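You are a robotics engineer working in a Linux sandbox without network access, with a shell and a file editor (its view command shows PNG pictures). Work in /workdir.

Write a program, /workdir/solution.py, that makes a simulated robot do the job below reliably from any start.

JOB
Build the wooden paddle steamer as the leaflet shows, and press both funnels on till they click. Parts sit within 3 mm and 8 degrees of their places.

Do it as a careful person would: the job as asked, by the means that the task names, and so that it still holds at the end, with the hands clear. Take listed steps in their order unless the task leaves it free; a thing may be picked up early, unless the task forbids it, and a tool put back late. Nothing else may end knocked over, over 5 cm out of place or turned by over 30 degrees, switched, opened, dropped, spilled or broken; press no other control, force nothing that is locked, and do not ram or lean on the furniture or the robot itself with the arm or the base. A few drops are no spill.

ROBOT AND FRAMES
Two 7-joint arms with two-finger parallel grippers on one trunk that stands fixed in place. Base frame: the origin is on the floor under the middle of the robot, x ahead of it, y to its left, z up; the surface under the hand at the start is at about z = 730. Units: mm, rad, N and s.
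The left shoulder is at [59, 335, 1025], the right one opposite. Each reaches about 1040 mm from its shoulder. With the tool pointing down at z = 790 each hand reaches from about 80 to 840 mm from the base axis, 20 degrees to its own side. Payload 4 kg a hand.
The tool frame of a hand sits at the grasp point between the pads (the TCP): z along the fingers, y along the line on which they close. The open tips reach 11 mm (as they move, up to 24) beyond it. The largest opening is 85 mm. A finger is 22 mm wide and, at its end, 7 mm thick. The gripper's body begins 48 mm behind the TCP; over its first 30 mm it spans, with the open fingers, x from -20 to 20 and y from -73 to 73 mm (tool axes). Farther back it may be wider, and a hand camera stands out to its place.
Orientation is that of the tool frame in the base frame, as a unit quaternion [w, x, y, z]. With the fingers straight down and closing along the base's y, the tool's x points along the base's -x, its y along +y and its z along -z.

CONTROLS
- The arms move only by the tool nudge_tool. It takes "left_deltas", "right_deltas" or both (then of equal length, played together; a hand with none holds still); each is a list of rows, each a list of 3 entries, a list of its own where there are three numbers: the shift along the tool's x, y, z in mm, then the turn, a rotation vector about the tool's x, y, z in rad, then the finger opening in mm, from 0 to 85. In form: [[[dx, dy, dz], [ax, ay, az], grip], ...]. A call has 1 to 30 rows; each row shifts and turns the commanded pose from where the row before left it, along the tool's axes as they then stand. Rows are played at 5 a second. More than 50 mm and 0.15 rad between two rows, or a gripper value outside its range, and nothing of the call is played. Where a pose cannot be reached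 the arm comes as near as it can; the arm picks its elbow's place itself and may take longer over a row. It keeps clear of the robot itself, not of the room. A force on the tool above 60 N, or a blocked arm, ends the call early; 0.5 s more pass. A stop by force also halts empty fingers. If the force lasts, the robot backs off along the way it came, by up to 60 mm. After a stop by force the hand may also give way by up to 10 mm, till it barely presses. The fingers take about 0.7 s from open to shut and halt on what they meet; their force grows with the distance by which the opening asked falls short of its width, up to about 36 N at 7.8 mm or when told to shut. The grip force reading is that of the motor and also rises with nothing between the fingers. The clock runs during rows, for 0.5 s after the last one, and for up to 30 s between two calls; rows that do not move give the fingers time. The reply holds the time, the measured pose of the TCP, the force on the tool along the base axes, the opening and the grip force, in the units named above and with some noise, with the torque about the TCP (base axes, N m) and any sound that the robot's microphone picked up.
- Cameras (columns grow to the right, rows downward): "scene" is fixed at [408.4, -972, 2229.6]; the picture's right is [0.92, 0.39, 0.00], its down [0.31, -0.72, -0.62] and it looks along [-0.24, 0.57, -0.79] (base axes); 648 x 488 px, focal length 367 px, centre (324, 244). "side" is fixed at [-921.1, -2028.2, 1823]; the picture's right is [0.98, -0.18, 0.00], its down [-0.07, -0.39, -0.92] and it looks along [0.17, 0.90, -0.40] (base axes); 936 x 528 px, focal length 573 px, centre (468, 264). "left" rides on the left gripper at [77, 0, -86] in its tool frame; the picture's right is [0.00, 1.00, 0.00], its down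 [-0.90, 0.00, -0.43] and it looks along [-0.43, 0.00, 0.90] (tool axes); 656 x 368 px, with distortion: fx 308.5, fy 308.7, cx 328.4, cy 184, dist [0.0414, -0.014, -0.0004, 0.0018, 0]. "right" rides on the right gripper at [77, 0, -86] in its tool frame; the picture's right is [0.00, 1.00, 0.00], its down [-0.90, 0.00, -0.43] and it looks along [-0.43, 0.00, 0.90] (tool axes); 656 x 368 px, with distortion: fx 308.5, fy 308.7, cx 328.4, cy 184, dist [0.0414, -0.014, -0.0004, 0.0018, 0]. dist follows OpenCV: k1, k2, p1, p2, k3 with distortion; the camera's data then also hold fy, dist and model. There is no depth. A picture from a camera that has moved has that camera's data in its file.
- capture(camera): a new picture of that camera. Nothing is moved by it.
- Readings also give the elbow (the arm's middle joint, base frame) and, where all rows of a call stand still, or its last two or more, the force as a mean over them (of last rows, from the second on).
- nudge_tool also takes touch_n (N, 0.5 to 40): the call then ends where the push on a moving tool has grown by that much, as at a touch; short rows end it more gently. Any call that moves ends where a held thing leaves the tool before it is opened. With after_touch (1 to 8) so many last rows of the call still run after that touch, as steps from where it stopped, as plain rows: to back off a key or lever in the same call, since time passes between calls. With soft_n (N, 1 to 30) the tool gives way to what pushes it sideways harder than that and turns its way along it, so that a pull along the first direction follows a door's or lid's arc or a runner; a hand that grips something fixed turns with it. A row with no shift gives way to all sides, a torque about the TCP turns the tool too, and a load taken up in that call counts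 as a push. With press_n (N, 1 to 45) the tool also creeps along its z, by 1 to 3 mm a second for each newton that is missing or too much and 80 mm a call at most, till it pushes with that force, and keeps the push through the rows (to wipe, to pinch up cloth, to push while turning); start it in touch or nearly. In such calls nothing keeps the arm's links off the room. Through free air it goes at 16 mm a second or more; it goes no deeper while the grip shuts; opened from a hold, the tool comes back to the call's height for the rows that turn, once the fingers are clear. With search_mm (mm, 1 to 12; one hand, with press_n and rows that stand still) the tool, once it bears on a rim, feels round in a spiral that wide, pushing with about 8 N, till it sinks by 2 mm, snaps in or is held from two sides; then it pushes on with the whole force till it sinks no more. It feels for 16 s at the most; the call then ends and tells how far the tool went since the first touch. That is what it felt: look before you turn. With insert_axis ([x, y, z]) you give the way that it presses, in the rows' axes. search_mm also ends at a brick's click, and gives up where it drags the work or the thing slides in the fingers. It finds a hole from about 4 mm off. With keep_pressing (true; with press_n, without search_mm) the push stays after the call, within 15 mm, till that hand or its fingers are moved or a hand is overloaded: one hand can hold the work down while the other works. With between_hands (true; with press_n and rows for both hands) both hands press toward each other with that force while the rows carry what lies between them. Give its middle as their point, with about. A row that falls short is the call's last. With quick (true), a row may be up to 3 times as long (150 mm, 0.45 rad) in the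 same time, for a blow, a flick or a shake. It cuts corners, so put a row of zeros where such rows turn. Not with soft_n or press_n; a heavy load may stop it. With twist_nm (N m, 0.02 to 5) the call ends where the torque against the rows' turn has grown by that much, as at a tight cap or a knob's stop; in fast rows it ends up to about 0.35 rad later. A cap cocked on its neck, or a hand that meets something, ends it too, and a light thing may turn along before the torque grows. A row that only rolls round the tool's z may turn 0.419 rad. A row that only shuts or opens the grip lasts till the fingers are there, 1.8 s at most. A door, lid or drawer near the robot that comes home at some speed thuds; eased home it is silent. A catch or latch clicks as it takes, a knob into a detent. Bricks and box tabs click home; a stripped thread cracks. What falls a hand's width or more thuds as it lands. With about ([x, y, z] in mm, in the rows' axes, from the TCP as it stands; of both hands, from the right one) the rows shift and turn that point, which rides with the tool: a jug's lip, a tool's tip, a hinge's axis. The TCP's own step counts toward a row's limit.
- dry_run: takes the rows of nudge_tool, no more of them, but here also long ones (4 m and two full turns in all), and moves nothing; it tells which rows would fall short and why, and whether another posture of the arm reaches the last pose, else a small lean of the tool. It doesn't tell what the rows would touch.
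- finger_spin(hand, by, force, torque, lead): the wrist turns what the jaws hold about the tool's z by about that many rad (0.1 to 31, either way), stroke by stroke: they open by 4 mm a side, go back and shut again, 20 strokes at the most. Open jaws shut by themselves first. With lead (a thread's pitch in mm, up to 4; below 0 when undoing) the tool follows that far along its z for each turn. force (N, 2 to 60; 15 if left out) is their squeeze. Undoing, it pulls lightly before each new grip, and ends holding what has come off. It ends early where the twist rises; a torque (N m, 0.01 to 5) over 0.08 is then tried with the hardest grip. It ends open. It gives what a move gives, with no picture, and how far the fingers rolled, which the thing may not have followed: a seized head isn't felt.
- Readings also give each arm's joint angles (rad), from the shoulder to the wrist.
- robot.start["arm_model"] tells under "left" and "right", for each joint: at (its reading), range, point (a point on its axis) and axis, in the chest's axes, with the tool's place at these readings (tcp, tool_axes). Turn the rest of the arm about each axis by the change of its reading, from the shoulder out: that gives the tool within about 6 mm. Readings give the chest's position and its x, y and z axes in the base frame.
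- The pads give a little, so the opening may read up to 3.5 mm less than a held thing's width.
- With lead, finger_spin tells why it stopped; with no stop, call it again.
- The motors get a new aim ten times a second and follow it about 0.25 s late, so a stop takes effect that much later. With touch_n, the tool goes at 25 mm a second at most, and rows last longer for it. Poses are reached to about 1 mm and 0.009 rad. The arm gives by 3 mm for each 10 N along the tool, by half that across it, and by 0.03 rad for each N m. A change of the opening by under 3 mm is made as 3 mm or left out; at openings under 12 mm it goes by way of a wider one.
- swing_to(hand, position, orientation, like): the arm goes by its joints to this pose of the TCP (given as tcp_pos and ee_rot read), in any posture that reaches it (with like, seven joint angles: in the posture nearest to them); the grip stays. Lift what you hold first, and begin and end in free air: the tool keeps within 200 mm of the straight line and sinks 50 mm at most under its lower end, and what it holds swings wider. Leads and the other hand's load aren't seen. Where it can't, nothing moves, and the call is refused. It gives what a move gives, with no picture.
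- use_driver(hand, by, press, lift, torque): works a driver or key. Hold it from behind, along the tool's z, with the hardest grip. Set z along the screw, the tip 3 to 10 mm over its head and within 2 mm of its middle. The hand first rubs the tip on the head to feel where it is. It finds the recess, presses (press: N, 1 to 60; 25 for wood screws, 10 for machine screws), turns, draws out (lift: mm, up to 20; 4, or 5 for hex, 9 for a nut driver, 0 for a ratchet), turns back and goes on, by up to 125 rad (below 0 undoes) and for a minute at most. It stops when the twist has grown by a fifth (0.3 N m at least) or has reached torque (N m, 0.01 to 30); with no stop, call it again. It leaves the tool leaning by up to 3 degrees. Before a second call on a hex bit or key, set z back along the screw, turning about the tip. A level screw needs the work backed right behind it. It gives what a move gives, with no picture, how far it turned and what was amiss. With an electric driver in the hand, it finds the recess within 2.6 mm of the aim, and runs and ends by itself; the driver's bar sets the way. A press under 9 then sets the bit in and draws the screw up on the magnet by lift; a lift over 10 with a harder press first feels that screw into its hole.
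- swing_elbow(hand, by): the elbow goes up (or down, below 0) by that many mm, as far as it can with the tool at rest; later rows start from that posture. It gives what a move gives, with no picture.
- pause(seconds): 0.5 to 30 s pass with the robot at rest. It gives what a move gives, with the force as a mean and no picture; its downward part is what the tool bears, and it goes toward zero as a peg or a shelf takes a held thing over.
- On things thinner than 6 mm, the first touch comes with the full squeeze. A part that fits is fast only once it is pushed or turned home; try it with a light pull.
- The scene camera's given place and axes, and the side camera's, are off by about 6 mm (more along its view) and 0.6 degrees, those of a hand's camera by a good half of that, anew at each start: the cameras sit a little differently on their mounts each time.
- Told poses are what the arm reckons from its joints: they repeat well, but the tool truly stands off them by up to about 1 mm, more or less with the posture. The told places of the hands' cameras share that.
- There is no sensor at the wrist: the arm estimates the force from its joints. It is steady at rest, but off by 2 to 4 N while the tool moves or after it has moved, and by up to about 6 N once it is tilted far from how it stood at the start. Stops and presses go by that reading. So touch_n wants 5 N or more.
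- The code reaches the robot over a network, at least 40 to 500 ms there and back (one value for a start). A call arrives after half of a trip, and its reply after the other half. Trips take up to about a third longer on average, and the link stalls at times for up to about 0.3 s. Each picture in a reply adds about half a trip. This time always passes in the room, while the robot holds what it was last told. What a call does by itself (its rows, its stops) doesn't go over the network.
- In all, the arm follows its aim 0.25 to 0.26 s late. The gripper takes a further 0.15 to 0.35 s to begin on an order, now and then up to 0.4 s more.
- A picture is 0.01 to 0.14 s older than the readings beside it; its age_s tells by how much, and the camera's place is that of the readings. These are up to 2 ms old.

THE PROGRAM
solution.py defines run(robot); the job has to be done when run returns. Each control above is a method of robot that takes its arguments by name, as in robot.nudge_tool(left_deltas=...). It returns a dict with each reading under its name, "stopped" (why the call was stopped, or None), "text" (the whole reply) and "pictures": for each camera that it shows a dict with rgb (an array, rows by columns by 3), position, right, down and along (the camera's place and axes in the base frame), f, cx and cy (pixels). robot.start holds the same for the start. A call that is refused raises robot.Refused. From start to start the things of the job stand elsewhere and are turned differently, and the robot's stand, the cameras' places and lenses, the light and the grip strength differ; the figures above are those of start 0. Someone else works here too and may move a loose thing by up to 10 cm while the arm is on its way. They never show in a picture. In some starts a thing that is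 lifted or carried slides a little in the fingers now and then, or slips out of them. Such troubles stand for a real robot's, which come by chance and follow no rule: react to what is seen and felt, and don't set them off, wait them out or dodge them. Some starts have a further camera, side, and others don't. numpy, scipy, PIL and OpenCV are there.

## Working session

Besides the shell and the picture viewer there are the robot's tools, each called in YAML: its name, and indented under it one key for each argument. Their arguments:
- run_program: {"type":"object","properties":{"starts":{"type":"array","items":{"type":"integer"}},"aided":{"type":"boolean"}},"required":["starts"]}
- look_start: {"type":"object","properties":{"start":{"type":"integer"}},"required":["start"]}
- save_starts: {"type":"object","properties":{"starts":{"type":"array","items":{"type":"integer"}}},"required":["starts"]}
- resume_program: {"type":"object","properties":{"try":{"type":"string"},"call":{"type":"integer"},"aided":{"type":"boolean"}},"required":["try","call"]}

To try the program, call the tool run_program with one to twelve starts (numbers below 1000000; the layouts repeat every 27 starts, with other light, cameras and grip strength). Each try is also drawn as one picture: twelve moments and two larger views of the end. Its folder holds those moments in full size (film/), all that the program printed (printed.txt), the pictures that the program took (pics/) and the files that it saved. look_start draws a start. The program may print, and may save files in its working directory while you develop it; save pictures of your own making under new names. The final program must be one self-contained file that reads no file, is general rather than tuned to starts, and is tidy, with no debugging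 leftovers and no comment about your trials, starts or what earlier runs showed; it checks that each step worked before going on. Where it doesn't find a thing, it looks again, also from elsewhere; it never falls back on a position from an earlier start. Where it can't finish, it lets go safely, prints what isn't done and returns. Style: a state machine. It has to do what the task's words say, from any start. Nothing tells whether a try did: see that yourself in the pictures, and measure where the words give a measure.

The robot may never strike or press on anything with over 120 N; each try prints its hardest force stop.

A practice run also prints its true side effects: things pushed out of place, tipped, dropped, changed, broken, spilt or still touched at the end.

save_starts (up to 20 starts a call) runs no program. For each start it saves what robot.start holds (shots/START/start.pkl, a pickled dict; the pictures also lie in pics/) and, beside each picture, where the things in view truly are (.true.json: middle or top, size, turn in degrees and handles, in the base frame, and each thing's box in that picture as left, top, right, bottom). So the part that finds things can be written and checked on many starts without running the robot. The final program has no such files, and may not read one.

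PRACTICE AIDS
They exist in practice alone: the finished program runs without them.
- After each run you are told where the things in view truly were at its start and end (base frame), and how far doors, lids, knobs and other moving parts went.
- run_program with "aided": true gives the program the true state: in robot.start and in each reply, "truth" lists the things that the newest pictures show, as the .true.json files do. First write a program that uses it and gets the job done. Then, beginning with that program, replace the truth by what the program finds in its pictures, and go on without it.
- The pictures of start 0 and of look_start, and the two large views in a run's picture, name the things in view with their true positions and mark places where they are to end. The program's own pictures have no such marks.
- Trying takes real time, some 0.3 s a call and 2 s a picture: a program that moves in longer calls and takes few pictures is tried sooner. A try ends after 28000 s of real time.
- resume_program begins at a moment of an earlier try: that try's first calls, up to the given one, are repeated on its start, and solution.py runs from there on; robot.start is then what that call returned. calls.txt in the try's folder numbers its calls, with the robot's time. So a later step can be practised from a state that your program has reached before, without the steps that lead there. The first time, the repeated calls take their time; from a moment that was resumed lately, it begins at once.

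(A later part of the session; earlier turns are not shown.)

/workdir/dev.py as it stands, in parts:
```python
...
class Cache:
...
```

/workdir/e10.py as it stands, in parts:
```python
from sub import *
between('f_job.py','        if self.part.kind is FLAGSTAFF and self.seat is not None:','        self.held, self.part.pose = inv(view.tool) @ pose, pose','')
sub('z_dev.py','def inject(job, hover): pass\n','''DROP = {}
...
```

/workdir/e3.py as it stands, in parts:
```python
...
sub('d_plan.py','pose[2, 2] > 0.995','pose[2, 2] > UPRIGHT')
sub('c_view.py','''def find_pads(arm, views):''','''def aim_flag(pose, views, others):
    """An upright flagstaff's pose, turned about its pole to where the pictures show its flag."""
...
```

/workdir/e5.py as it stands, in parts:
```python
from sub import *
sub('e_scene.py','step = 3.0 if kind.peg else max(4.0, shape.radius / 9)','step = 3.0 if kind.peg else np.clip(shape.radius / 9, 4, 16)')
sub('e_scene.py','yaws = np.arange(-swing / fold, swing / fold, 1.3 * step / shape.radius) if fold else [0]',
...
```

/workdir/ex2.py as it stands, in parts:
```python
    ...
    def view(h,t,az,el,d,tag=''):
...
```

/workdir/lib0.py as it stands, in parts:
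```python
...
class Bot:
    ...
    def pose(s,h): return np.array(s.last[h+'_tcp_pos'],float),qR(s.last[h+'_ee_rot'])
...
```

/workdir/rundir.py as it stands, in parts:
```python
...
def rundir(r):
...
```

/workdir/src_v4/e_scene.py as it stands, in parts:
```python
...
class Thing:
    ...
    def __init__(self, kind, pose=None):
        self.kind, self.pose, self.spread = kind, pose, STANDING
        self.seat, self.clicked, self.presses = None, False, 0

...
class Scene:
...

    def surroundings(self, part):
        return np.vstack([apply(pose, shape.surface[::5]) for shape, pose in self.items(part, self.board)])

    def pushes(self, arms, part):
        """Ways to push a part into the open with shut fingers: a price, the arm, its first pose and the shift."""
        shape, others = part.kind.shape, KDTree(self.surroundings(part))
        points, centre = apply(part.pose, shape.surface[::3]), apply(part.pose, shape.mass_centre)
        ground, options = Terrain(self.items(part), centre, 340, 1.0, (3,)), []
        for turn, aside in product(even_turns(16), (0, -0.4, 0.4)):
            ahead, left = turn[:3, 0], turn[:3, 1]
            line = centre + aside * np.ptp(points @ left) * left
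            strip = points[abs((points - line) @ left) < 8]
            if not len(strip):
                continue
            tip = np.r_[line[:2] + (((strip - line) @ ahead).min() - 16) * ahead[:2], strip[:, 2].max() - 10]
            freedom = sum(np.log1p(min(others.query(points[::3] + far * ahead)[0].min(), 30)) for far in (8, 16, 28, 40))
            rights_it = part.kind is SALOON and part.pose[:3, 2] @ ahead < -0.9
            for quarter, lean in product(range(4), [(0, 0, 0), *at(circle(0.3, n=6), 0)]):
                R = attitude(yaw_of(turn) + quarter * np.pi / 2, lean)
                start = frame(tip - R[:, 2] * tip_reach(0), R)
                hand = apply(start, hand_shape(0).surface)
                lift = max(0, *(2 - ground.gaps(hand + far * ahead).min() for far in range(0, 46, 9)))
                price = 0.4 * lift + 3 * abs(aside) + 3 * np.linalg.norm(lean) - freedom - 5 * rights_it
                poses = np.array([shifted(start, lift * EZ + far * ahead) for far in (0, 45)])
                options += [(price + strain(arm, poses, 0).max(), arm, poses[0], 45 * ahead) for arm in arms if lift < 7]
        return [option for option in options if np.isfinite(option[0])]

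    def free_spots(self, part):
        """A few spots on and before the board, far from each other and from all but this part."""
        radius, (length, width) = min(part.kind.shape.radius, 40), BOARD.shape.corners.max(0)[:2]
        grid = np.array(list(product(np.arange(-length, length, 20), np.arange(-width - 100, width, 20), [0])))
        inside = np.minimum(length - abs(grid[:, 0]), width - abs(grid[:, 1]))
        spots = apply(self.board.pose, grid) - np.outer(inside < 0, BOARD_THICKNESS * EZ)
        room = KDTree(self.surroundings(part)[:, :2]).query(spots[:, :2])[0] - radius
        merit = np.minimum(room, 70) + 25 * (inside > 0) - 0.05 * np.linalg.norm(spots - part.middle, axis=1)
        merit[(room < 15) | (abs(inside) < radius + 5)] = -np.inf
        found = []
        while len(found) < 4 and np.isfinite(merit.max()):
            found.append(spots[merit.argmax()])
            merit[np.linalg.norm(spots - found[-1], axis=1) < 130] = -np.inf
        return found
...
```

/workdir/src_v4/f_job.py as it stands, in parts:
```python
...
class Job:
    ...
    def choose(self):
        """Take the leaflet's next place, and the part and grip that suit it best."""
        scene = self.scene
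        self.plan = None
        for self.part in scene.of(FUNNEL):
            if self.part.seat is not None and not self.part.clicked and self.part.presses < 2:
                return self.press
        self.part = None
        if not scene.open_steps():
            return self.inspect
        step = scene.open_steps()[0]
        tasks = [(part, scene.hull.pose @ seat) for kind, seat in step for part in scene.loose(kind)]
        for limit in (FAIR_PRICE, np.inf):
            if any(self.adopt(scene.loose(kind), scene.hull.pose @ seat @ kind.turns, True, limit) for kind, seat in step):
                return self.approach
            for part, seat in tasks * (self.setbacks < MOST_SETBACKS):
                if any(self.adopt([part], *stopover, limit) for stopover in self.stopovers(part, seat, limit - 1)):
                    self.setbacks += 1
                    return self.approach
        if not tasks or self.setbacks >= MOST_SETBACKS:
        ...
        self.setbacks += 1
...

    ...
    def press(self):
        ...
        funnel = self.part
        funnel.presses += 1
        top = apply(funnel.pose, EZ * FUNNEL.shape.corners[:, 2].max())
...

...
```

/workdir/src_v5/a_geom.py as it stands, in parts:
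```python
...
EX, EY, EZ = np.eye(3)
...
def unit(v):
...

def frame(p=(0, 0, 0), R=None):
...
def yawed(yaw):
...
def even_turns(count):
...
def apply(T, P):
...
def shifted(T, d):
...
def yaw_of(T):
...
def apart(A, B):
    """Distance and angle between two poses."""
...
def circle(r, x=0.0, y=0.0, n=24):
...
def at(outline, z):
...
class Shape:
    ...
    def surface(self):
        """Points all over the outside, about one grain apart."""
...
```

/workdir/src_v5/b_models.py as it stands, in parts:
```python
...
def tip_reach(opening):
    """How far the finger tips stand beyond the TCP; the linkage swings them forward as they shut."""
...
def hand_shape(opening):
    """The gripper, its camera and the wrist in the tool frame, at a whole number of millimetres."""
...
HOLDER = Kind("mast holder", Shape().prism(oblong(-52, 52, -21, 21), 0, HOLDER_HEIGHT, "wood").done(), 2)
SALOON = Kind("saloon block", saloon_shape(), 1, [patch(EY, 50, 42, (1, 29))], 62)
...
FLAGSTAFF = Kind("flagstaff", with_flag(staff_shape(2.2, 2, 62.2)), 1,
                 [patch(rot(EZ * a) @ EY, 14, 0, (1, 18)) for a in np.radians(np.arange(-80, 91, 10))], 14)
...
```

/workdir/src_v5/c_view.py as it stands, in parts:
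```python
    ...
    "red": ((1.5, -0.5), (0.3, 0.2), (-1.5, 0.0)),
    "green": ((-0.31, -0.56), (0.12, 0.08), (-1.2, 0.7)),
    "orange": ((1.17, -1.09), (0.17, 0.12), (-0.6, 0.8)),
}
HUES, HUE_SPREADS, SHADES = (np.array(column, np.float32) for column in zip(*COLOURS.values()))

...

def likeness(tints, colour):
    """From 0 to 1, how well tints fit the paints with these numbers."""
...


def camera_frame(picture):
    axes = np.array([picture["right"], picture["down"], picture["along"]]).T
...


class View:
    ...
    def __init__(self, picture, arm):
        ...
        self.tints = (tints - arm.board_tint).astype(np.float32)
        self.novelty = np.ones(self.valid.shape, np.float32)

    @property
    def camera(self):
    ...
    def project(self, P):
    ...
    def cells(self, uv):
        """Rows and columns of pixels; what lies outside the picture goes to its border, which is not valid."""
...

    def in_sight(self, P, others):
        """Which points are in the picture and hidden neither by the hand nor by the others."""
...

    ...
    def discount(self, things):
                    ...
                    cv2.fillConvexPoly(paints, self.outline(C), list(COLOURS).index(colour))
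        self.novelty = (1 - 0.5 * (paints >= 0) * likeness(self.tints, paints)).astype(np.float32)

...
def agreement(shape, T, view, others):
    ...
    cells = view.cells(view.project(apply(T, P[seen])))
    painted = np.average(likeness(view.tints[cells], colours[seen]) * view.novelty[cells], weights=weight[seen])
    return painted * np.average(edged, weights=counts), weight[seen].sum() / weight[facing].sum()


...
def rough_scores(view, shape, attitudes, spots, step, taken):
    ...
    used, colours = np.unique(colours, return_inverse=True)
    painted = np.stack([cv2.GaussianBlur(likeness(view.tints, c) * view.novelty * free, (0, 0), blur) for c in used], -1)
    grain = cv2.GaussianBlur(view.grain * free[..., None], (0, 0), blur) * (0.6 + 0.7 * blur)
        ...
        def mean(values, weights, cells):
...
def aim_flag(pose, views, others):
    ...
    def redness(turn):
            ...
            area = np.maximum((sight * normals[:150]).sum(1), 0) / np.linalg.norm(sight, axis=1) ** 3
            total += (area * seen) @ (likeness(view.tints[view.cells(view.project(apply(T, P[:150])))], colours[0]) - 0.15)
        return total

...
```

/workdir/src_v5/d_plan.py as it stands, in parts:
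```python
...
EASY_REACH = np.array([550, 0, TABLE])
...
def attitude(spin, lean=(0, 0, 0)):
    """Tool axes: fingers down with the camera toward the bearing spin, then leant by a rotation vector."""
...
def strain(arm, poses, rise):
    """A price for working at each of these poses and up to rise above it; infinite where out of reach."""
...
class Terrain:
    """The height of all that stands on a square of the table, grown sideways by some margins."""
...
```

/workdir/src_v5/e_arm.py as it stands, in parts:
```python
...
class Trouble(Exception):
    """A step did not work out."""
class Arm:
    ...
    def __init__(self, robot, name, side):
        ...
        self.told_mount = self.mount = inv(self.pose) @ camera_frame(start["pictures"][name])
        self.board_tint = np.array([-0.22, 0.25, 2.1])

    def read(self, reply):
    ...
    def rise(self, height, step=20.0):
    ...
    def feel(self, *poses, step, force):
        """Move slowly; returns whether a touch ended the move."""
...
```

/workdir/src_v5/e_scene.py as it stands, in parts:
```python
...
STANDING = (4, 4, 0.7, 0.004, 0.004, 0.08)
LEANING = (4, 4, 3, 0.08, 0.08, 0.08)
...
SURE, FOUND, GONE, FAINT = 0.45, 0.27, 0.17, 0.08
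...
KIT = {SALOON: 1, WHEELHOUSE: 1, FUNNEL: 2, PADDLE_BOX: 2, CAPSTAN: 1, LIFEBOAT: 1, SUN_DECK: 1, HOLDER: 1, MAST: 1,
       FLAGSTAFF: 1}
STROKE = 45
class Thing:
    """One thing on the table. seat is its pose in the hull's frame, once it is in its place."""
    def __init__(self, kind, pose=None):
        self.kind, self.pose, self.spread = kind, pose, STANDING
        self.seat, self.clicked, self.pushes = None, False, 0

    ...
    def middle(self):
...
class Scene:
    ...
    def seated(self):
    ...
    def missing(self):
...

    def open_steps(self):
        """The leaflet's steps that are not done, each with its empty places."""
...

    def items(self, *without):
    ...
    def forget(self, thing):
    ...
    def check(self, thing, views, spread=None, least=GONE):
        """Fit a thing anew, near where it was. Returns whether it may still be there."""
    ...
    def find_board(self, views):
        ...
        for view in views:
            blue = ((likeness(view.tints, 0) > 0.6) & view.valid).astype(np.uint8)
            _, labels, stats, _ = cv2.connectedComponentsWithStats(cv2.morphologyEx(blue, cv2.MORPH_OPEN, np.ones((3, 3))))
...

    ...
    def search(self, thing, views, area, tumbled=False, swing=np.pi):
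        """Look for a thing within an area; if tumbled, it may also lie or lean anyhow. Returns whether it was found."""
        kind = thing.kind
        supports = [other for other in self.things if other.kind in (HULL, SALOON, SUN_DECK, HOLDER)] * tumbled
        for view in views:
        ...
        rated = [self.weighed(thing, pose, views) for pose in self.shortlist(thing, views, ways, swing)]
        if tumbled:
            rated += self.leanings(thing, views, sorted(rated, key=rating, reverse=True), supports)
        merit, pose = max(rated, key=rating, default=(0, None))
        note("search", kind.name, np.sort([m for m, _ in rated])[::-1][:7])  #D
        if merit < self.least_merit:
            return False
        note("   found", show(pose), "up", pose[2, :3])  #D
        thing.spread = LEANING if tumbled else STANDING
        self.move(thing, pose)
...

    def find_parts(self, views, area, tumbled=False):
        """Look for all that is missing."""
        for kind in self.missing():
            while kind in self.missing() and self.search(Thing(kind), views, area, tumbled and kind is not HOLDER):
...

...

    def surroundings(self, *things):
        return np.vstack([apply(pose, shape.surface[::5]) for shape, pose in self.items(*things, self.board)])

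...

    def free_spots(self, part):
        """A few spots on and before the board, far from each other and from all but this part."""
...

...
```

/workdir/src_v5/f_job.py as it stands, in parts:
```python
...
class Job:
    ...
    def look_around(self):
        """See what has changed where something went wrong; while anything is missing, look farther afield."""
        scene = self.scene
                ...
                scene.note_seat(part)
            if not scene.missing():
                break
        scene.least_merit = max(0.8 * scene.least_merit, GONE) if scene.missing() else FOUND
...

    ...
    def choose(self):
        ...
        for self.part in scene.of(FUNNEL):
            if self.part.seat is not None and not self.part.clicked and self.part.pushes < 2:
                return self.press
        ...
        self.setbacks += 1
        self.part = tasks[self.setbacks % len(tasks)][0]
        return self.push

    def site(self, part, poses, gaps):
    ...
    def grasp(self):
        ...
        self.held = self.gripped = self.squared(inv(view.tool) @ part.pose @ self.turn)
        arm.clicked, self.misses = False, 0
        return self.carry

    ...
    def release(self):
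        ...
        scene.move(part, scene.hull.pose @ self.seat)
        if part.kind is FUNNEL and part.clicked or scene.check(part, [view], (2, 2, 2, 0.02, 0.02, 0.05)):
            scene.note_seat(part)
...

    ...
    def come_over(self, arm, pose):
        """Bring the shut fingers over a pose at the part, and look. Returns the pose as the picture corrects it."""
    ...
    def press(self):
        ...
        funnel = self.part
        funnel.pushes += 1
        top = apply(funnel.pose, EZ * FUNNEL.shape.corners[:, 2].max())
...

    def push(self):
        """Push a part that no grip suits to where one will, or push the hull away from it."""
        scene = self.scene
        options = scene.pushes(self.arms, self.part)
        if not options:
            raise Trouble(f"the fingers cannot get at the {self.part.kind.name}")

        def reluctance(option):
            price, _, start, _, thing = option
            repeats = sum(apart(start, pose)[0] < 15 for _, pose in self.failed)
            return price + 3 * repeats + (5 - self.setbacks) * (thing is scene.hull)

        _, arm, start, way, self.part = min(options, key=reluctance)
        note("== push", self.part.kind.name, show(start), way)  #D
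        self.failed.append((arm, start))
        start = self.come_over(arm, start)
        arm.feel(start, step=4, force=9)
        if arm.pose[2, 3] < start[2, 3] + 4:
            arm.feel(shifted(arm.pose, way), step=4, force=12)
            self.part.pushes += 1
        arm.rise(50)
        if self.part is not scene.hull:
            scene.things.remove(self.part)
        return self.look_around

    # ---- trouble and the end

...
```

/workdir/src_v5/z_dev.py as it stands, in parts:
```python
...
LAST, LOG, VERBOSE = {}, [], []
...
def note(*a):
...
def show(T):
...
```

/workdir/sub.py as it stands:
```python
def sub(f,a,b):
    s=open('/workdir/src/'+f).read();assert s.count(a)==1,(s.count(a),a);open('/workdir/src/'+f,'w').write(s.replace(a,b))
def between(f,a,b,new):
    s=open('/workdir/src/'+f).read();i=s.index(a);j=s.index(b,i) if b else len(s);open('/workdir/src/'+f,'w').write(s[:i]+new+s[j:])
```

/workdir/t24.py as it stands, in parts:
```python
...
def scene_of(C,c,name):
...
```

```bash
cd /workdir && cat > ed.py <<'E'
from sub import *
sub('c_view.py','''"green": ((-0.31, -0.56), (0.12, 0.08), (-1.2, 0.7)),''','''"green": ((-0.29, -0.63), (0.15, 0.12), (-1.2, 0.7)),''')
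between('c_view.py','def likeness(tints, colour):','def camera_frame','')
sub('c_view.py','''HUES, HUE_SPREADS, SHADES =''','''USUAL_BOARD_TINT = np.array([-0.22, 0.25, 2.15])
HUES, HUE_SPREADS, SHADES =''')
sub('e_arm.py','np.array([-0.22, 0.25, 2.1])','USUAL_BOARD_TINT')
sub('c_view.py','''        self.novelty = np.ones(self.valid.shape, np.float32)
''','''        self.slack = 1 + abs(float(arm.board_tint[2] - USUAL_BOARD_TINT[2]))
        self.novelty = np.ones(self.valid.shape, np.float32)
''')
sub('c_view.py','''    def in_sight(self, P, others):''','''    def likeness(self, colour, cells=...):
        """From 0 to 1, how well pixels fit the paints with these numbers; an unusual exposure is given more slack."""
        hue, shade = self.tints[cells][..., :2], self.tints[cells][..., 2]
        excess = shade - np.clip(shade, SHADES[colour][..., 0], SHADES[colour][..., 1])
        misfit = (((hue - HUES[colour]) / HUE_SPREADS[colour]) ** 2).sum(-1) + (excess / 0.2) ** 2
        return 1 / (1 + (misfit / (6 * self.slack ** 2)) ** 3)

    def in_sight(self, P, others):''')
sub('c_view.py','likeness(self.tints, paints)','self.likeness(paints)')
sub('c_view.py','likeness(view.tints[cells], colours[seen])','view.likeness(colours[seen], cells)')
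sub('c_view.py','likeness(view.tints, c)','view.likeness(c)')
sub('c_view.py','likeness(view.tints[view.cells(view.project(apply(T, P[:150])))], colours[0])','view.likeness(colours[0], view.cells(view.project(apply(T, P[:150]))))')
sub('e_scene.py','likeness(view.tints, 0)','view.likeness(0)')
sub('f_job.py','scene.check(part, [view], (2, 2, 2, 0.02, 0.02, 0.05)):','scene.check(part, [view], (2, 2, 2, 0.02, 0.02, 0.05), FAINT):')
E
python ed.py; cat tr.py | head -40; sed -n 130,252p src/a_geom.py
```

```text
from dev import *
import re
TN={'steamer funnel':'funnel','steamer hull':'hull','steamer project board':'board'}
def truths(C,c,name):
    t=C.log[c][2].get('truth') or []
    if isinstance(t,dict): t=t.get('things',[])
    return [x for x in t if TN.get(x['name'],x['name'])==name]
def held_events(run):
    C=Cache(run);L=open(rundir(run)+'/log.txt').read().splitlines();out=[]
    for l in L:
        c=int(l[1:].split()[0])
        if ' == ' in l: name=re.search(r'== (.*) (left|right)',l)[1]
        if '] width' in l: ref=c+1
        if '] held ' in l and c in C.d['fits']: out.append((name,ref,c,l))
    return C,out
def in_tool(C,c,name):
    v=C.d['views'][c];T=truths(C,c,name)
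    if not T: return None
    t=min(T,key=lambda t:np.linalg.norm(t['centre']-v['pose'][:3,3]))
    return apply(inv(v['pose']),t['centre']),t['tilt'],t['yaw']
if __name__=='__main__':
  for run in sys.argv[1:]:
    C,E=held_events(run)
    for name,ref,c,l in E:
        a,b=in_tool(C,ref,name),in_tool(C,c,name)
        if a is None or b is None: print(run,c,name,'no truth');continue
        m=re.search(r'held (\S+) (\(.*?\)) (\S+) (\(.*?\))',l);d=b[0]-a[0]
        if np.linalg.norm(d)>1.8 or float(m[3])>1.12*float(m[1]) or b[1]>1: print(run,c,name,'true',d.round(1),'tilt',b[1],'|',m[1],m[3],m[4])
        rings = [np.asarray(r, float) for r in rings]
        if isinstance(colours, str):
            colours = [colours] * (len(rings) - 1)
        corners = np.vstack(rings)
        middle = corners.mean(0)
        solid = ConvexHull(corners)
        planes = solid.equations[np.unique(solid.equations.round(3), axis=0, return_index=True)[1]]
        self.volumes.append(solid.volume)
        self.solids.append((corners, planes, middle, np.linalg.norm(corners - middle, axis=1).max()))

        def face(poly, colour):
            n = unit(np.cross(poly - poly.mean(0), np.roll(poly, -1, 0) - poly.mean(0)).sum(0))
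            n = n if n @ (poly.mean(0) - middle) > 0 else -n
            self.faces.append((poly, n, colour))
            return n, colour

        count = len(rings[0])
        bands = [[face(rings[0], colours[0])] * count]
        for a, b, colour in zip(rings, rings[1:], colours):
            bands.append([face(np.array([a[i - 1], a[i], b[i], b[i - 1]]), colour) for i in range(count)])
        bands.append([face(rings[-1], cap or colours[-1])] * count)
        if edges:
            for k, ring in enumerate(rings):
                for i in range(count):
                    self._line(ring[i - 1], ring[i], bands[k][i], bands[k + 1][i])
                    if k:
                        self._line(rings[k - 1][i], ring[i], bands[k][i], bands[k][(i + 1) % count])
        return self

    def _line(self, a, b, one, other):
        self.lines.append((a, b, one[0], other[0], one[1] != other[1]))

    def prism(self, outline, z0, z1, colour, **more):
        return self.loft([at(outline, z0), at(outline, z1)], colour, **more)

    def turned(self, profile, colours, x=0.0, y=0.0, n=24, **more):
        return self.loft([at(circle(r, x, y, n), z) for r, z in profile], colours, **more)

    def mark(self, poly, normal, colour, edges=True):
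        """Add a painted patch or the mouth of a hole."""
        poly, normal = np.asarray(poly, float), np.asarray(normal, float)
        self.marks.append((poly, normal))
        self.faces.append((poly + 0.05 * normal, normal, colour))
        if edges:
            self.lines += [(poly[i - 1], poly[i], normal, normal, True) for i in range(len(poly))]
        return self

    def done(self):
        """Lay points along the edges."""
        self.corners = np.vstack([s[0] for s in self.solids])
        self.middle = (self.corners.min(0) + self.corners.max(0)) / 2
        self.mass_centre = np.average([(s[0].min(0) + s[0].max(0)) / 2 for s in self.solids], 0, self.volumes)
        self.radius = np.linalg.norm(self.corners - self.middle, axis=1).max()
        a, b, n1, n2, painted = map(np.array, zip(*self.lines))
        length = np.linalg.norm(b - a, axis=1)
        counts = np.maximum(1, np.round(length / self.spacing)).astype(int)
        k = np.repeat(np.arange(len(a)), counts)
        t = np.concatenate([(np.arange(c) + 0.5) / c for c in counts])[:, None]
        self.points = a[k] * (1 - t) + b[k] * t
        self.tangents, self.n1, self.n2, self.painted = unit(b - a)[k], n1[k], n2[k], painted[k]
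        self.sharp = self.painted | ((self.n1 * self.n2).sum(1) < 0.5)
        self.weights = np.minimum(1, length / counts / self.spacing)[k]
        return self

    @cached_property
    def buried(self):
        """Which edge points lie inside a solid, or in the joint between two."""
        return self.holds(self.points + 0.3 * self.n1) & self.holds(self.points + 0.3 * self.n2)

    def holds(self, P, depth=0.0):
        """Which points lie inside, by more than this depth."""
        inside = np.zeros(len(P), bool)
        for _, planes, _, _ in self.solids:
            inside |= (P @ planes[:, :3].T + planes[:, 3] < -depth).all(1)
        return inside

    @cached_property
    def surface(self):
        """Points all over the outside, about one grain apart."""
        found = []
        for poly, _, _ in self.faces:
            for i in range(1, len(poly) - 1):
                a, b, c = poly[0], poly[i], poly[i + 1]
                steps = [int(np.linalg.norm(d) / self.grain * 1.5) + 2 for d in (c - b, max(b - a, c - a, key=np.linalg.norm))]
                u, v = (g.reshape(-1, 1) for g in np.meshgrid(*(np.linspace(0, 1, n) for n in steps)))
                found.append(a + v * (b - a + u * (c - b)))
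        P = np.vstack([self.corners] + found)
        return P[np.unique(np.round(P / self.grain), axis=0, return_index=True)[1]]

    @cached_property
    def paint(self):
        """Evenly spread points on the outside, with their normals and colours."""
        random = np.random.default_rng(0)
        tiles = [(poly[[0, i, i + 1]], normal, colour) for poly, normal, colour in self.faces if colour
                 for i in range(1, len(poly) - 1)]
        corners, normals, colours = map(np.array, zip(*tiles))
        area = np.linalg.norm(np.cross(corners[:, 1] - corners[:, 0], corners[:, 2] - corners[:, 0]), axis=1)
        k = random.choice(len(area), 700, p=area / area.sum())
        P = np.einsum("ij,ijk->ik", random.dirichlet((1, 1, 1), len(k)), corners[k])
        covered = self.holds(P + 0.3 * normals[k])
        for poly, normal in self.marks:
            side = np.cross(np.roll(poly, -1, 0) - poly, P[:, None] - poly) @ normal
            covered |= (abs((P - poly[0]) @ normal + 0.5) < 0.52) & ((side > 0).all(1) | (side < 0).all(1))
        k, P = k[~covered], P[~covered]
        return P, normals[k], np.array([list(COLOURS).index(c) for c in colours[k]])

    def hides(self, eye, P):
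        """Which points lie behind or inside this shape, seen from eye (all in its own frame)."""
        hidden = np.zeros(len(P), bool)
        D = P - eye
        DD = (D * D).sum(1)
        for _, planes, middle, radius in self.solids:
            t = np.clip(D @ (middle - eye) / DD, 0, 1)
            miss = np.linalg.norm(eye - middle + D * t[:, None], axis=1)
            near = np.flatnonzero(~hidden & (miss < radius + 2 * abs(self.skin)))
            if len(near):
                start = planes[:, :3] @ eye + planes[:, 3] + self.skin
                slope = D[near] @ planes[:, :3].T
                t = -start / np.where(abs(slope) < 1e-9, 1e-9, slope)
                enter = np.where(slope < 0, t, 0).max(1)
                leave = np.where(slope >= 0, t, 1).min(1)
                hidden[near] = enter < np.minimum(leave, 1)
        return hidden
```

```bash
cd /workdir && cat > ed.py <<'E'
from sub import *
sub('f_job.py','scene.check(part, [view], (2, 2, 2, 0.02, 0.02, 0.05), FAINT):','scene.check(part, [view], (2, 2, 2, 0.02, 0.02, 0.05)):')
E
python ed.py; cat > t49.py <<'E'
"""phantom merits: search for one more of each kind in recorded tours"""
from t24 import *
for r in sys.argv[2:]:
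    C=Cache(r);L=open(rundir(r)+'/log.txt').read().splitlines()
    M=[re.match(r'\[(\d+) .*search (.*) \[(\S*)',x) for x in L if '] search' in x];M=[m for m in M if int(m[1])>45]
    if not M: continue
    m=M[len(M)//2];c,name=int(m[1]),m[2]
    sc=scene_of(C,c,name);views=[C.view(k) for k in sorted(C.d['views']) if c-8<=k<=c]
    spot=np.mean([v.camera[:3,3]+320*v.camera[:3,2] for v in views],0)
    t=Thing(ALL[name]);sc.search(t,views,(frame(spot),210,210),True)
    last=lambda:[x for x in LOG if 'search' in x][-1].split('[')[-1][:4]
    s=f'{r} {c} seated {len(sc.seated())} real {name} {last()} |'
    for k in KIT:
        if k is HOLDER or not re.search(sys.argv[1],k.name): continue
        t=Thing(k)
        if sc.search(t,views,(frame(spot),210,210),True): sc.things.remove(t)
        s+=f' {k.name[:4]} {last()}'
    print(s,flush=True)
E
(python t49.py . 28.7 28.9 28.11 28.12 25.8 25.10 > o1.txt 2>&1 &  python t49.py . 22.1 22.3 23.4 23.5 21.23 24.34 > o2.txt 2>&1; wait); cat o1.txt o2.txt
```

```text
Still running in the background as job /tmp/bash_jobs.1000/4bfa01931a51 (pid 7344).
```

```bash
cd /workdir && cat o1.txt o2.txt; top -bn1 | head -12
```

```text
28.7 129 seated 0 real saloon block 0.88 | salo 0.39 whee 0.08 funn 0.17 padd 0.26 caps ] life 0.09 sun  0.36 mast 0.17 flag 0.55
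top - 08:10:21 up 11:24,  0 users,  load average: 2.32, 2.61, 2.04
Tasks: 85 total, 3 running, 82 sleep, 0 d-sleep, 0 stopped, 0 zombie
%Cpu(s):100.0 us,  0.0 sy,  0.0 ni,  0.0 id,  0.0 wa,  0.0 hi,  0.0 si,  0.0 st 
MiB Mem :   3984.7 total,   3308.5 free,    653.1 used,    260.9 buff/cache     
MiB Swap:      0.0 total,      0.0 free,      0.0 used.   3331.7 avail Mem 

  PID USER      PR  NI    VIRT    RES    SHR S  %CPU  %MEM     TIME+ COMMAND
 7350 agent     20   0  709380 247328  60596 R 101.3   6.1  17:34.98 python3.13
 7351 agent     20   0  684724 223368  60228 R  96.5   5.5  17:08.31 python3.13
    1 root      10 -10   66104  14064  10044 S   4.8   0.3   2:29.04 process_a+
    2 root      20   0       0      0      0 S   0.0   0.0   0:00.01 kthreadd
    3 root      20   0       0      0      0 S   0.0   0.0   0:00.00 pool_work+
```

```bash
cd /workdir && kill -- -$(cat /tmp/bash_jobs.1000/4bfa01931a51/pid); cat o1.txt o2.txt; cat > ed.py <<'E'
from sub import *
sub('e_scene.py','''        self.kind, self.pose, self.spread = kind, pose, STANDING
''','''        self.kind, self.pose, self.spread, self.merit = kind, pose, STANDING, 1.0
''')
sub('e_scene.py','self.seat, self.clicked, self.pushes = None, False, 0','self.seat, self.clicked, self.presses = None, False, 0')
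sub('e_scene.py','''    def open_steps(self):''','''    def doubtful(self):
        return [thing for thing in self.things if thing.seat is None and thing.merit < SURE]

    def open_steps(self):''')
sub('e_scene.py','''        kind = thing.kind
        supports =''','''        kind, again = thing.kind, thing in self.doubtful()
        supports =''')
sub('e_scene.py','''        if tumbled:
            rated +=''','''        if tumbled and not again:
            rated +=''')
sub('e_scene.py','if merit < self.least_merit:','if merit < (1.25 * thing.merit if again else self.least_merit):')
sub('e_scene.py','thing.spread = LEANING if tumbled else STANDING','thing.spread, thing.merit = (LEANING, merit) if tumbled else (STANDING, 1.0)')
sub('e_scene.py','''        """Look for all that is missing."""
''','''        """Look for all that is missing, and for better matches of what is doubtful."""
        for thing in self.doubtful():
            self.search(thing, views, area, tumbled)
''')
between('e_scene.py','    def surroundings(self','    def free_spots','''    def surroundings(self, part):
        return np.vstack([apply(pose, shape.surface[::5]) for shape, pose in self.items(part, self.board)])

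    def strokes(self, arms, part):
        """How shut fingers can push a part, from all sides and also off its middle. Yields the way that
        the part will go, and for that way the options: a price, the arm, its first pose and its shift."""
        shape = part.kind.shape
        points, centre = apply(part.pose, shape.surface[::3]), apply(part.pose, shape.mass_centre)
        whole, ground = (Terrain(items, centre, 340 + shape.radius, 1.0, (3,)) for items in (self.items(), self.items(part)))
        for turn, aside in product(yawed(yaw_of(part.pose)) @ even_turns(16), (0, -0.4, 0.4)):
            ahead, left, options = turn[:3, 0], turn[:3, 1], []
            line = centre + aside * np.ptp(points @ left) * left
            strip = points[abs((points - line) @ left) < 8]
            if not len(strip):
                continue
            depths = (strip - line) @ ahead
            tip = np.r_[line[:2] + (depths.min() - 18) * ahead[:2], strip[depths < depths.min() + 6, 2].max() - 10]
            for quarter, lean in product(range(4), [(0, 0, 0), *at(circle(0.3, n=6), 0)]):
                R = attitude(yaw_of(turn) + quarter * np.pi / 2, lean)
                start = frame(tip - R[:, 2] * tip_reach(0), R)
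                hand = apply(start, hand_shape(0).surface)
                gaps = [whole.gaps(hand).min()] + [ground.gaps(hand + far * ahead).min() for far in range(9, STROKE + 1, 9)]
                lift = max(0, 2 - min(gaps))
                price = 0.4 * lift + 3 * abs(aside) + 3 * np.linalg.norm(lean)
                poses = np.array([shifted(start, lift * EZ + far * ahead) for far in (0, STROKE)])
                options += [(price + strain(arm, poses, 0).max(), arm, poses[0], STROKE * ahead) for arm in arms if lift < 7]
            offsets = (points - tip) * (1, 1, 0)
            yield unit(offsets[np.linalg.norm(offsets, axis=1).argmin()]), options

    def pushes(self, arms, part):
        """The options of all strokes, priced lower where they bring the part into the open, into reach or onto its foot."""
        points, others, found = apply(part.pose, part.kind.shape.surface[::9]), KDTree(self.surroundings(part)), []
        for way, options in self.strokes(arms, part):
            room = sum(min(others.query(points + far * way)[0].min(), 30) for far in (8, 16, 28, 40)) / 8
            rights_it = part.kind is SALOON and part.pose[:3, 2] @ way < -0.9
            gain = room + 5 * rights_it + 0.01 * way @ (EASY_REACH - part.middle)
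            found += [(price - gain, *stroke) for price, *stroke in options if np.isfinite(price)]
        return found

''')
between('f_job.py','    def push(self):','    # ---- trouble and the end','''    def push(self):
        """Push a part that no grip suits to where one will."""
        options = self.scene.pushes(self.arms, self.part)
        if not options:
            self.scene.forget(self.part)
            raise Trouble(f"the fingers cannot get at the {self.part.kind.name}")

        def reluctance(option):
            price, _, start, _ = option
            return price + 3 * sum(apart(start, pose)[0] < 15 for _, pose in self.failed)

        _, arm, start, way = min(options, key=reluctance)
        note("== push", self.part.kind.name, show(start), way)  #D
        self.failed.append((arm, start))
        start = self.come_over(arm, start)
        arm.feel(start, step=4, force=9)
        if arm.pose[2, 3] < start[2, 3] + 4:
            arm.feel(shifted(arm.pose, way), step=4, force=12)
        arm.rise(50)
        self.scene.things.remove(self.part)
        return self.look_around

''')
sub('f_job.py','self.part.pushes < 2','self.part.presses < 2')
sub('f_job.py','funnel.pushes += 1','funnel.presses += 1')
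sub('f_job.py','''            if not scene.missing():
                break''','''            if not (scene.missing() or scene.doubtful()):
                break''')
sub('f_job.py','while anything is missing, look farther afield','while anything is missing or doubtful, look farther afield')
sub('f_job.py','arm.clicked, self.misses = False, 0\n        return self.carry','arm.clicked, self.misses, part.merit = False, 0, 1.0\n        return self.carry')
sub('f_job.py','''        self.part = tasks[self.setbacks % len(tasks)][0]
''','''        self.part = tasks[self.setbacks % len(tasks)][0]
        self.spot = self.part.middle
''')
E
python ed.py; grep -n "pushes" src/*.py; python build.py
cat > t50.py <<'E'
from t24 import *
C=Cache('28.7');c=129;name='saloon block'
sc=scene_of(C,c,name);views=[C.view(k) for k in sorted(C.d['views']) if c-8<=k<=c]
spot=np.mean([v.camera[:3,3]+320*v.camera[:3,2] for v in views],0)
t=Thing(FLAGSTAFF);t0=time.time();sc.search(t,views,(frame(spot),210,210),True);print(LOG[-2:],time.time()-t0,[(x.kind.name,show(x.pose)) for x in sc.things if x.kind.peg>1])
E
python t50.py
```

```text
28.7 129 seated 0 real saloon block 0.88 | salo 0.39 whee 0.08 funn 0.17 padd 0.26 caps ] life 0.09 sun  0.36 mast 0.17 flag 0.55
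22.1 245 seated 5 real paddle box 0.72 | salo 0.07 whee 0.06 funn 0.09 padd 0.12 caps ] life 0.11 sun  0.27 mast 0.13 flag 0.22
src/e_scene.py:301:    def pushes(self, arms, part):
src/f_job.py:477:        options = self.scene.pushes(self.arms, self.part)
2201 lines
['[0 0s] search flagstaff [0.55 0.52 0.23 0.18 0.18 0.18 0.17]', '[0 0s]    found (735.7 227.1 762.1|-2.1 -0.6 7.0) up [ 0.01 -0.04  1.  ]'] 169.3664767742157 [('board', '(682.7 -33.6 737.2|-0.0 -0.1 -93.9)'), ('mast', '(739.1 282.0 760.5|-0.0 0.1 -95.0)'), ('flagstaff', '(735.1 228.3 760.8|0.1 0.1 -3.8)'), ('flagstaff', '(735.7 227.1 762.1|-2.1 -0.6 7.0)')]
```

run_program:
  starts: [12,2023,2052,1014,2004,1008,102,2035]

```text
start 12: the program ran to its end; ended at 556 s after 295 calls; force stops 0; side effects: none; picture: runs/032_start12/film.png
truly, at the start (base frame, mm): steamer hull middle [600.0, -19.0, 796.0], turned -91.0 degrees; saloon block middle [748.0, -139.0, 754.0], turned -88.0 degrees; sun deck middle [751.0, 96.0, 744.0], turned -93.0 degrees; wheelhouse middle [751.0, -286.0, 755.0], turned -79.0 degrees; paddle box middle [564.0, 261.0, 758.0], turned -83.0 degrees; paddle box middle [550.0, -303.0, 758.0], turned -101.0 degrees; lifeboat middle [624.0, 256.0, 748.0], turned -97.0 degrees; capstan middle [611.0, -289.0, 749.0], turned -91.0 degrees; mast middle [695.0, 302.0, 806.0], turned -91.0 degrees; flagstaff middle [685.0, 247.0, 785.0], turned -1.0 degrees; steamer funnel middle [764.0, 243.0, 770.0], turned -91.0 degrees; steamer funnel middle [676.0, -285.0, 770.0], turned -91.0 degrees; steamer project board middle [655.0, -20.0, 734.0], turned -91.0 degrees; mast holder middle [694.0, 274.0, 750.0], turned -91.0 degrees
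truly, at the end (base frame, mm): steamer hull middle [600.0, -19.0, 796.0], turned -91.0 degrees; saloon block middle [601.0, -22.0, 806.0], turned -91.0 degrees; sun deck middle [600.0, -22.0, 826.0], turned -91.0 degrees; wheelhouse middle [600.0, -71.0, 847.0], turned -91.0 degrees; paddle box middle [543.0, -18.0, 810.0], turned -91.0 degrees; paddle box middle [659.0, -20.0, 810.0], turned 89.0 degrees; lifeboat middle [603.0, 106.0, 800.0], turned 89.0 degrees; capstan middle [598.0, -179.0, 801.0], turned -90.0 degrees; mast middle [599.0, -139.0, 836.0], turned -92.0 degrees; flagstaff middle [603.0, 170.0, 815.0], turned -89.0 degrees; steamer funnel middle [601.0, 39.0, 862.0], turned -91.0 degrees; steamer funnel middle [601.0, -3.0, 862.0], turned -89.0 degrees
The steamer is built.
[295 556s] END cpu 111

start 2023: the program ran to its end; ended at 494 s after 298 calls; force stops 0; side effects: none; picture: runs/032_start2023/film.png
truly, at the start (base frame, mm): steamer hull middle [609.0, -37.0, 796.0], turned -95.0 degrees; saloon block middle [749.0, -167.0, 754.0], turned -92.0 degrees; sun deck middle [768.0, 67.0, 744.0], turned -97.0 degrees; wheelhouse middle [742.0, -314.0, 755.0], turned -83.0 degrees; paddle box middle [592.0, 245.0, 758.0], turned -87.0 degrees; paddle box middle [541.0, -318.0, 758.0], turned -105.0 degrees; lifeboat middle [652.0, 235.0, 748.0], turned -101.0 degrees; capstan middle [602.0, -308.0, 749.0], turned -95.0 degrees; mast middle [725.0, 277.0, 806.0], turned -95.0 degrees; flagstaff middle [712.0, 222.0, 785.0], turned -5.0 degrees; steamer funnel middle [790.0, 214.0, 770.0], turned -95.0 degrees; steamer funnel middle [668.0, -308.0, 770.0], turned -95.0 degrees; steamer project board middle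 [664.0, -42.0, 734.0], turned -95.0 degrees; mast holder middle [723.0, 249.0, 750.0], turned -95.0 degrees
truly, at the end (base frame, mm): steamer hull middle [610.0, -37.0, 796.0], turned -95.0 degrees; saloon block middle [610.0, -40.0, 806.0], turned -95.0 degrees; sun deck middle [609.0, -40.0, 826.0], turned -95.0 degrees; wheelhouse middle [605.0, -89.0, 847.0], turned -95.0 degrees; paddle box middle [552.0, -32.0, 810.0], turned -95.0 degrees; paddle box middle [667.0, -42.0, 810.0], turned -94.0 degrees; lifeboat middle [620.0, 87.0, 800.0], turned 85.0 degrees; capstan middle [597.0, -197.0, 801.0], turned -94.0 degrees; mast middle [600.0, -157.0, 836.0], turned -92.0 degrees; flagstaff middle [625.0, 151.0, 815.0], turned -94.0 degrees; steamer funnel middle [611.0, -21.0, 862.0], turned -66.0 degrees; steamer funnel middle [614.0, 21.0, 862.0], turned -101.0 degrees
The steamer is built.
[298 494s] END cpu 116

start 2052: the program ran to its end; ended at 530 s after 293 calls; force stops 0; side effects: none; picture: runs/032_start2052/film.png
truly, at the start (base frame, mm): steamer hull middle [626.0, -96.0, 796.0], turned -98.0 degrees; saloon block middle [758.0, -233.0, 754.0], turned -95.0 degrees; sun deck middle [790.0, -1.0, 744.0], turned -100.0 degrees; wheelhouse middle [743.0, -380.0, 755.0], turned -86.0 degrees; paddle box middle [624.0, 187.0, 758.0], turned -90.0 degrees; paddle box middle [542.0, -372.0, 758.0], turned -108.0 degrees; lifeboat middle [683.0, 174.0, 748.0], turned -104.0 degrees; capstan middle [604.0, -366.0, 749.0], turned -98.0 degrees; mast middle [759.0, 212.0, 806.0], turned -98.0 degrees; flagstaff middle [743.0, 157.0, 785.0], turned -8.0 degrees; steamer funnel middle [820.0, 145.0, 770.0], turned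 -98.0 degrees; steamer funnel middle [669.0, -370.0, 770.0], turned -98.0 degrees; mast holder middle [755.0, 184.0, 750.0], turned -98.0 degrees
truly, at the end (base frame, mm): steamer hull middle [626.0, -96.0, 796.0], turned -98.0 degrees; saloon block middle [626.0, -99.0, 806.0], turned -98.0 degrees; sun deck middle [626.0, -99.0, 826.0], turned -98.0 degrees; wheelhouse middle [619.0, -147.0, 847.0], turned -97.0 degrees; paddle box middle [569.0, -88.0, 810.0], turned -98.0 degrees; paddle box middle [684.0, -104.0, 810.0], turned -98.0 degrees; lifeboat middle [644.0, 28.0, 800.0], turned 82.0 degrees; capstan middle [605.0, -254.0, 801.0], turned -98.0 degrees; mast middle [610.0, -215.0, 836.0], turned -98.0 degrees; flagstaff middle [652.0, 90.0, 815.0], turned -98.0 degrees; steamer funnel middle [629.0, -80.0, 862.0], turned -178.0 degrees; steamer funnel middle [634.0, -39.0, 862.0], turned -98.0 degrees
The steamer is built.
[293 530s] END cpu 112

start 1014: the program ran to its end; ended at 558 s after 291 calls; force stops 0; side effects: none; picture: runs/032_start1014/film.png
truly, at the start (base frame, mm): steamer hull middle [599.0, 47.0, 796.0], turned -85.0 degrees; saloon block middle [758.0, -59.0, 754.0], turned -82.0 degrees; sun deck middle [739.0, 175.0, 744.0], turned -87.0 degrees; wheelhouse middle [775.0, -205.0, 755.0], turned -73.0 degrees; paddle box middle [537.0, 323.0, 758.0], turned -77.0 degrees; paddle box middle [577.0, -241.0, 758.0], turned -95.0 degrees; lifeboat middle [597.0, 322.0, 748.0], turned -91.0 degrees; capstan middle [636.0, -221.0, 749.0], turned -85.0 degrees; mast middle [663.0, 376.0, 806.0], turned -85.0 degrees; flagstaff middle [659.0, 319.0, 785.0], turned 5.0 degrees; steamer funnel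 middle [738.0, 324.0, 770.0], turned -85.0 degrees; steamer funnel middle [700.0, -211.0, 770.0], turned -85.0 degrees; mast holder middle [666.0, 348.0, 750.0], turned -85.0 degrees; steamer project board middle [654.0, 51.0, 734.0], turned -85.0 degrees
truly, at the end (base frame, mm): steamer hull middle [600.0, 46.0, 796.0], turned -85.0 degrees; saloon block middle [601.0, 43.0, 806.0], turned -85.0 degrees; sun deck middle [601.0, 43.0, 826.0], turned -85.0 degrees; wheelhouse middle [604.0, -5.0, 847.0], turned 5.0 degrees; paddle box middle [658.0, 51.0, 810.0], turned -86.0 degrees; paddle box middle [542.0, 41.0, 810.0], turned -85.0 degrees; lifeboat middle [590.0, 171.0, 800.0], turned 94.0 degrees; capstan middle [613.0, -113.0, 801.0], turned -86.0 degrees; mast middle [610.0, -73.0, 836.0], turned -86.0 degrees; flagstaff middle [585.0, 234.0, 815.0], turned -83.0 degrees; steamer funnel middle [596.0, 104.0, 862.0], turned -86.0 degrees; steamer funnel middle [599.0, 62.0, 862.0], turned -84.0 degrees; mast holder middle [665.0, 348.0, 750.0], turned -86.0 degrees
The steamer is built.
[291 558s] END cpu 113

start 2004: the program ran to its end; ended at 505 s after 296 calls; force stops 0; side effects: none; picture: runs/032_start2004/film.png
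truly, at the start (base frame, mm): steamer hull middle [613.0, 94.0, 796.0], turned -80.0 degrees; saloon block middle [781.0, 4.0, 754.0], turned -77.0 degrees; sun deck middle [740.0, 236.0, 744.0], turned -82.0 degrees; wheelhouse middle [811.0, -140.0, 755.0], turned -68.0 degrees; paddle box middle [525.0, 363.0, 758.0], turned -72.0 degrees; paddle box middle [618.0, -194.0, 758.0], turned -90.0 degrees; lifeboat middle [585.0, 369.0, 748.0], turned -86.0 degrees; capstan middle [674.0, -169.0, 749.0], turned -80.0 degrees; mast middle [645.0, 428.0, 806.0], turned -80.0 degrees; flagstaff middle [646.0, 372.0, 785.0], turned 10.0 degrees; steamer funnel middle [724.0, 383.0, 770.0], turned -80.0 degrees; steamer funnel middle [738.0, -153.0, 770.0], turned -80.0 degrees; steamer project board middle [667.0, 104.0, 734.0], turned -80.0 degrees; mast holder middle [650.0, 401.0, 750.0], turned -80.0 degrees
truly, at the end (base frame, mm): steamer hull middle [613.0, 94.0, 796.0], turned -80.0 degrees; saloon block middle [614.0, 91.0, 806.0], turned -80.0 degrees; sun deck middle [614.0, 91.0, 826.0], turned -80.0 degrees; wheelhouse middle [622.0, 43.0, 847.0], turned 10.0 degrees; paddle box middle [670.0, 104.0, 810.0], turned -80.0 degrees; paddle box middle [556.0, 84.0, 810.0], turned -80.0 degrees; lifeboat middle [592.0, 218.0, 800.0], turned 100.0 degrees; capstan middle [641.0, -63.0, 801.0], turned -79.0 degrees; mast middle [634.0, -24.0, 836.0], turned -79.0 degrees; flagstaff middle [580.0, 280.0, 815.0], turned -79.0 degrees; steamer funnel middle [603.0, 151.0, 862.0], turned -81.0 degrees; steamer funnel middle [610.0, 110.0, 862.0], turned -81.0 degrees; mast holder middle [650.0, 401.0, 750.0], turned -80.0 degrees
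The steamer is built.
[296 504s] END cpu 111

start 1008: the program ran to its end; ended at 535 s after 299 calls; force stops 0; side effects: none; picture: runs/032_start1008/film.png
truly, at the start (base frame, mm): steamer hull middle [614.0, 51.0, 796.0], turned -86.0 degrees; saloon block middle [773.0, -56.0, 754.0], turned -83.0 degrees; sun deck middle [755.0, 179.0, 744.0], turned -88.0 degrees; wheelhouse middle [788.0, -202.0, 755.0], turned -74.0 degrees; paddle box middle [554.0, 327.0, 758.0], turned -78.0 degrees; paddle box middle [590.0, -237.0, 758.0], turned -96.0 degrees; lifeboat middle [614.0, 327.0, 748.0], turned -92.0 degrees; capstan middle [649.0, -217.0, 749.0], turned -86.0 degrees; mast middle [680.0, 380.0, 806.0], turned -86.0 degrees; flagstaff middle [676.0, 323.0, 785.0], turned 4.0 degrees; steamer funnel middle [754.0, 327.0, 770.0], turned -86.0 degrees; steamer funnel middle [713.0, -208.0, 770.0], turned -86.0 degrees; steamer project board middle [669.0, 55.0, 734.0], turned -86.0 degrees; mast holder middle [682.0, 352.0, 750.0], turned -86.0 degrees
truly, at the end (base frame, mm): steamer hull middle [615.0, 51.0, 796.0], turned -86.0 degrees; saloon block middle [615.0, 47.0, 806.0], turned -86.0 degrees; sun deck middle [615.0, 48.0, 826.0], turned -86.0 degrees; wheelhouse middle [618.0, -1.0, 847.0], turned 4.0 degrees; paddle box middle [673.0, 55.0, 810.0], turned -86.0 degrees; paddle box middle [557.0, 46.0, 810.0], turned -86.0 degrees; lifeboat middle [606.0, 175.0, 800.0], turned 94.0 degrees; mast middle [624.0, -69.0, 836.0], turned -87.0 degrees; flagstaff middle [601.0, 239.0, 815.0], turned -84.0 degrees; steamer funnel middle [611.0, 109.0, 862.0], turned -86.0 degrees; steamer funnel middle [614.0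, 67.0, 862.0], turned -86.0 degrees; mast holder middle [682.0, 352.0, 750.0], turned -86.0 degrees
The steamer is built.
[299 534s] END cpu 112

start 102: the program ran to its end; ended at 578 s after 284 calls; force stops 0; side effects: none; picture: runs/032_start102/film.png
truly, at the start (base frame, mm): steamer hull middle [609.0, 15.0, 796.0], turned -89.0 degrees; saloon block middle [762.0, -100.0, 754.0], turned -86.0 degrees; sun deck middle [756.0, 135.0, 744.0], turned -91.0 degrees; wheelhouse middle [769.0, -247.0, 755.0], turned -77.0 degrees; paddle box middle [563.0, 294.0, 758.0], turned -81.0 degrees; paddle box middle [570.0, -271.0, 758.0], turned -99.0 degrees; lifeboat middle [623.0, 290.0, 748.0], turned -95.0 degrees; capstan middle [630.0, -255.0, 749.0], turned -89.0 degrees; mast middle [692.0, 340.0, 806.0], turned -89.0 degrees; flagstaff middle [685.0, 283.0, 785.0], turned 1.0 degrees; steamer funnel middle [763.0, 283.0, 770.0], turned -89.0 degrees; steamer funnel middle [695.0, -249.0, 770.0], turned -89.0 degrees; mast holder middle [693.0, 312.0, 750.0], turned -89.0 degrees; steamer project board middle [664.0, 16.0, 734.0], turned -89.0 degrees
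truly, at the end (base frame, mm): steamer hull middle [610.0, 15.0, 796.0], turned -89.0 degrees; saloon block middle [610.0, 12.0, 806.0], turned -89.0 degrees; sun deck middle [610.0, 12.0, 826.0], turned -89.0 degrees; wheelhouse middle [611.0, -37.0, 847.0], turned 2.0 degrees; paddle box middle [552.0, 14.0, 810.0], turned -89.0 degrees; paddle box middle [668.0, 16.0, 810.0], turned 91.0 degrees; lifeboat middle [607.0, 140.0, 800.0], turned 91.0 degrees; capstan middle [613.0, -145.0, 801.0], turned -90.0 degrees; mast middle [612.0, -105.0, 836.0], turned -88.0 degrees; flagstaff middle [606.0, 204.0, 815.0], turned -87.0 degrees; steamer funnel middle [609.0, 73.0, 862.0], turned -91.0 degrees; steamer funnel middle [609.0, 31.0, 862.0], turned -91.0 degrees; mast holder middle [693.0, 312.0, 750.0], turned -89.0 degrees
The steamer is built.
[284 578s] END cpu 107

start 2035: the program ran to its end; ended at 550 s after 314 calls; force stops 0; side effects: none; picture: runs/032_start2035/film.png
truly, at the start (base frame, mm): steamer hull middle [623.0, 83.0, 796.0], turned -81.0 degrees; saloon block middle [791.0, -9.0, 754.0], turned -78.0 degrees; sun deck middle [752.0, 223.0, 744.0], turned -83.0 degrees; wheelhouse middle [819.0, -153.0, 755.0], turned -69.0 degrees; paddle box middle [539.0, 353.0, 758.0], turned -73.0 degrees; paddle box middle [625.0, -205.0, 758.0], turned -91.0 degrees; lifeboat middle [599.0, 358.0, 748.0], turned -87.0 degrees; capstan middle [682.0, -181.0, 749.0], turned -81.0 degrees; mast middle [660.0, 417.0, 806.0], turned -81.0 degrees; flagstaff middle [661.0, 360.0, 785.0], turned 9.0 degrees; steamer funnel middle [738.0, 371.0, 770.0], turned -81.0 degrees; steamer funnel middle [745.0, -165.0, 770.0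], turned -81.0 degrees; mast holder middle [665.0, 389.0, 750.0], turned -81.0 degrees
truly, at the end (base frame, mm): steamer hull middle [624.0, 83.0, 796.0], turned -81.0 degrees; saloon block middle [625.0, 80.0, 806.0], turned -81.0 degrees; sun deck middle [624.0, 80.0, 826.0], turned -80.0 degrees; wheelhouse middle [633.0, 32.0, 847.0], turned 9.0 degrees; paddle box middle [681.0, 93.0, 810.0], turned -81.0 degrees; paddle box middle [567.0, 74.0, 810.0], turned -81.0 degrees; lifeboat middle [604.0, 207.0, 800.0], turned 99.0 degrees; capstan middle [650.0, -75.0, 802.0], turned -81.0 degrees; mast middle [643.0, -35.0, 837.0], turned -81.0 degrees; flagstaff middle [593.0, 269.0, 815.0], turned -76.0 degrees; steamer funnel middle [615.0, 141.0, 862.0], turned -82.0 degrees; steamer funnel middle [621.0, 99.0, 862.0], turned -80.0 degrees; mast holder middle [664.0, 389.0, 750.0], turned -81.0 degrees
release: the flagstaff does not yet stand as the leaflet shows
The steamer is built.
[314 550s] END cpu 114
```

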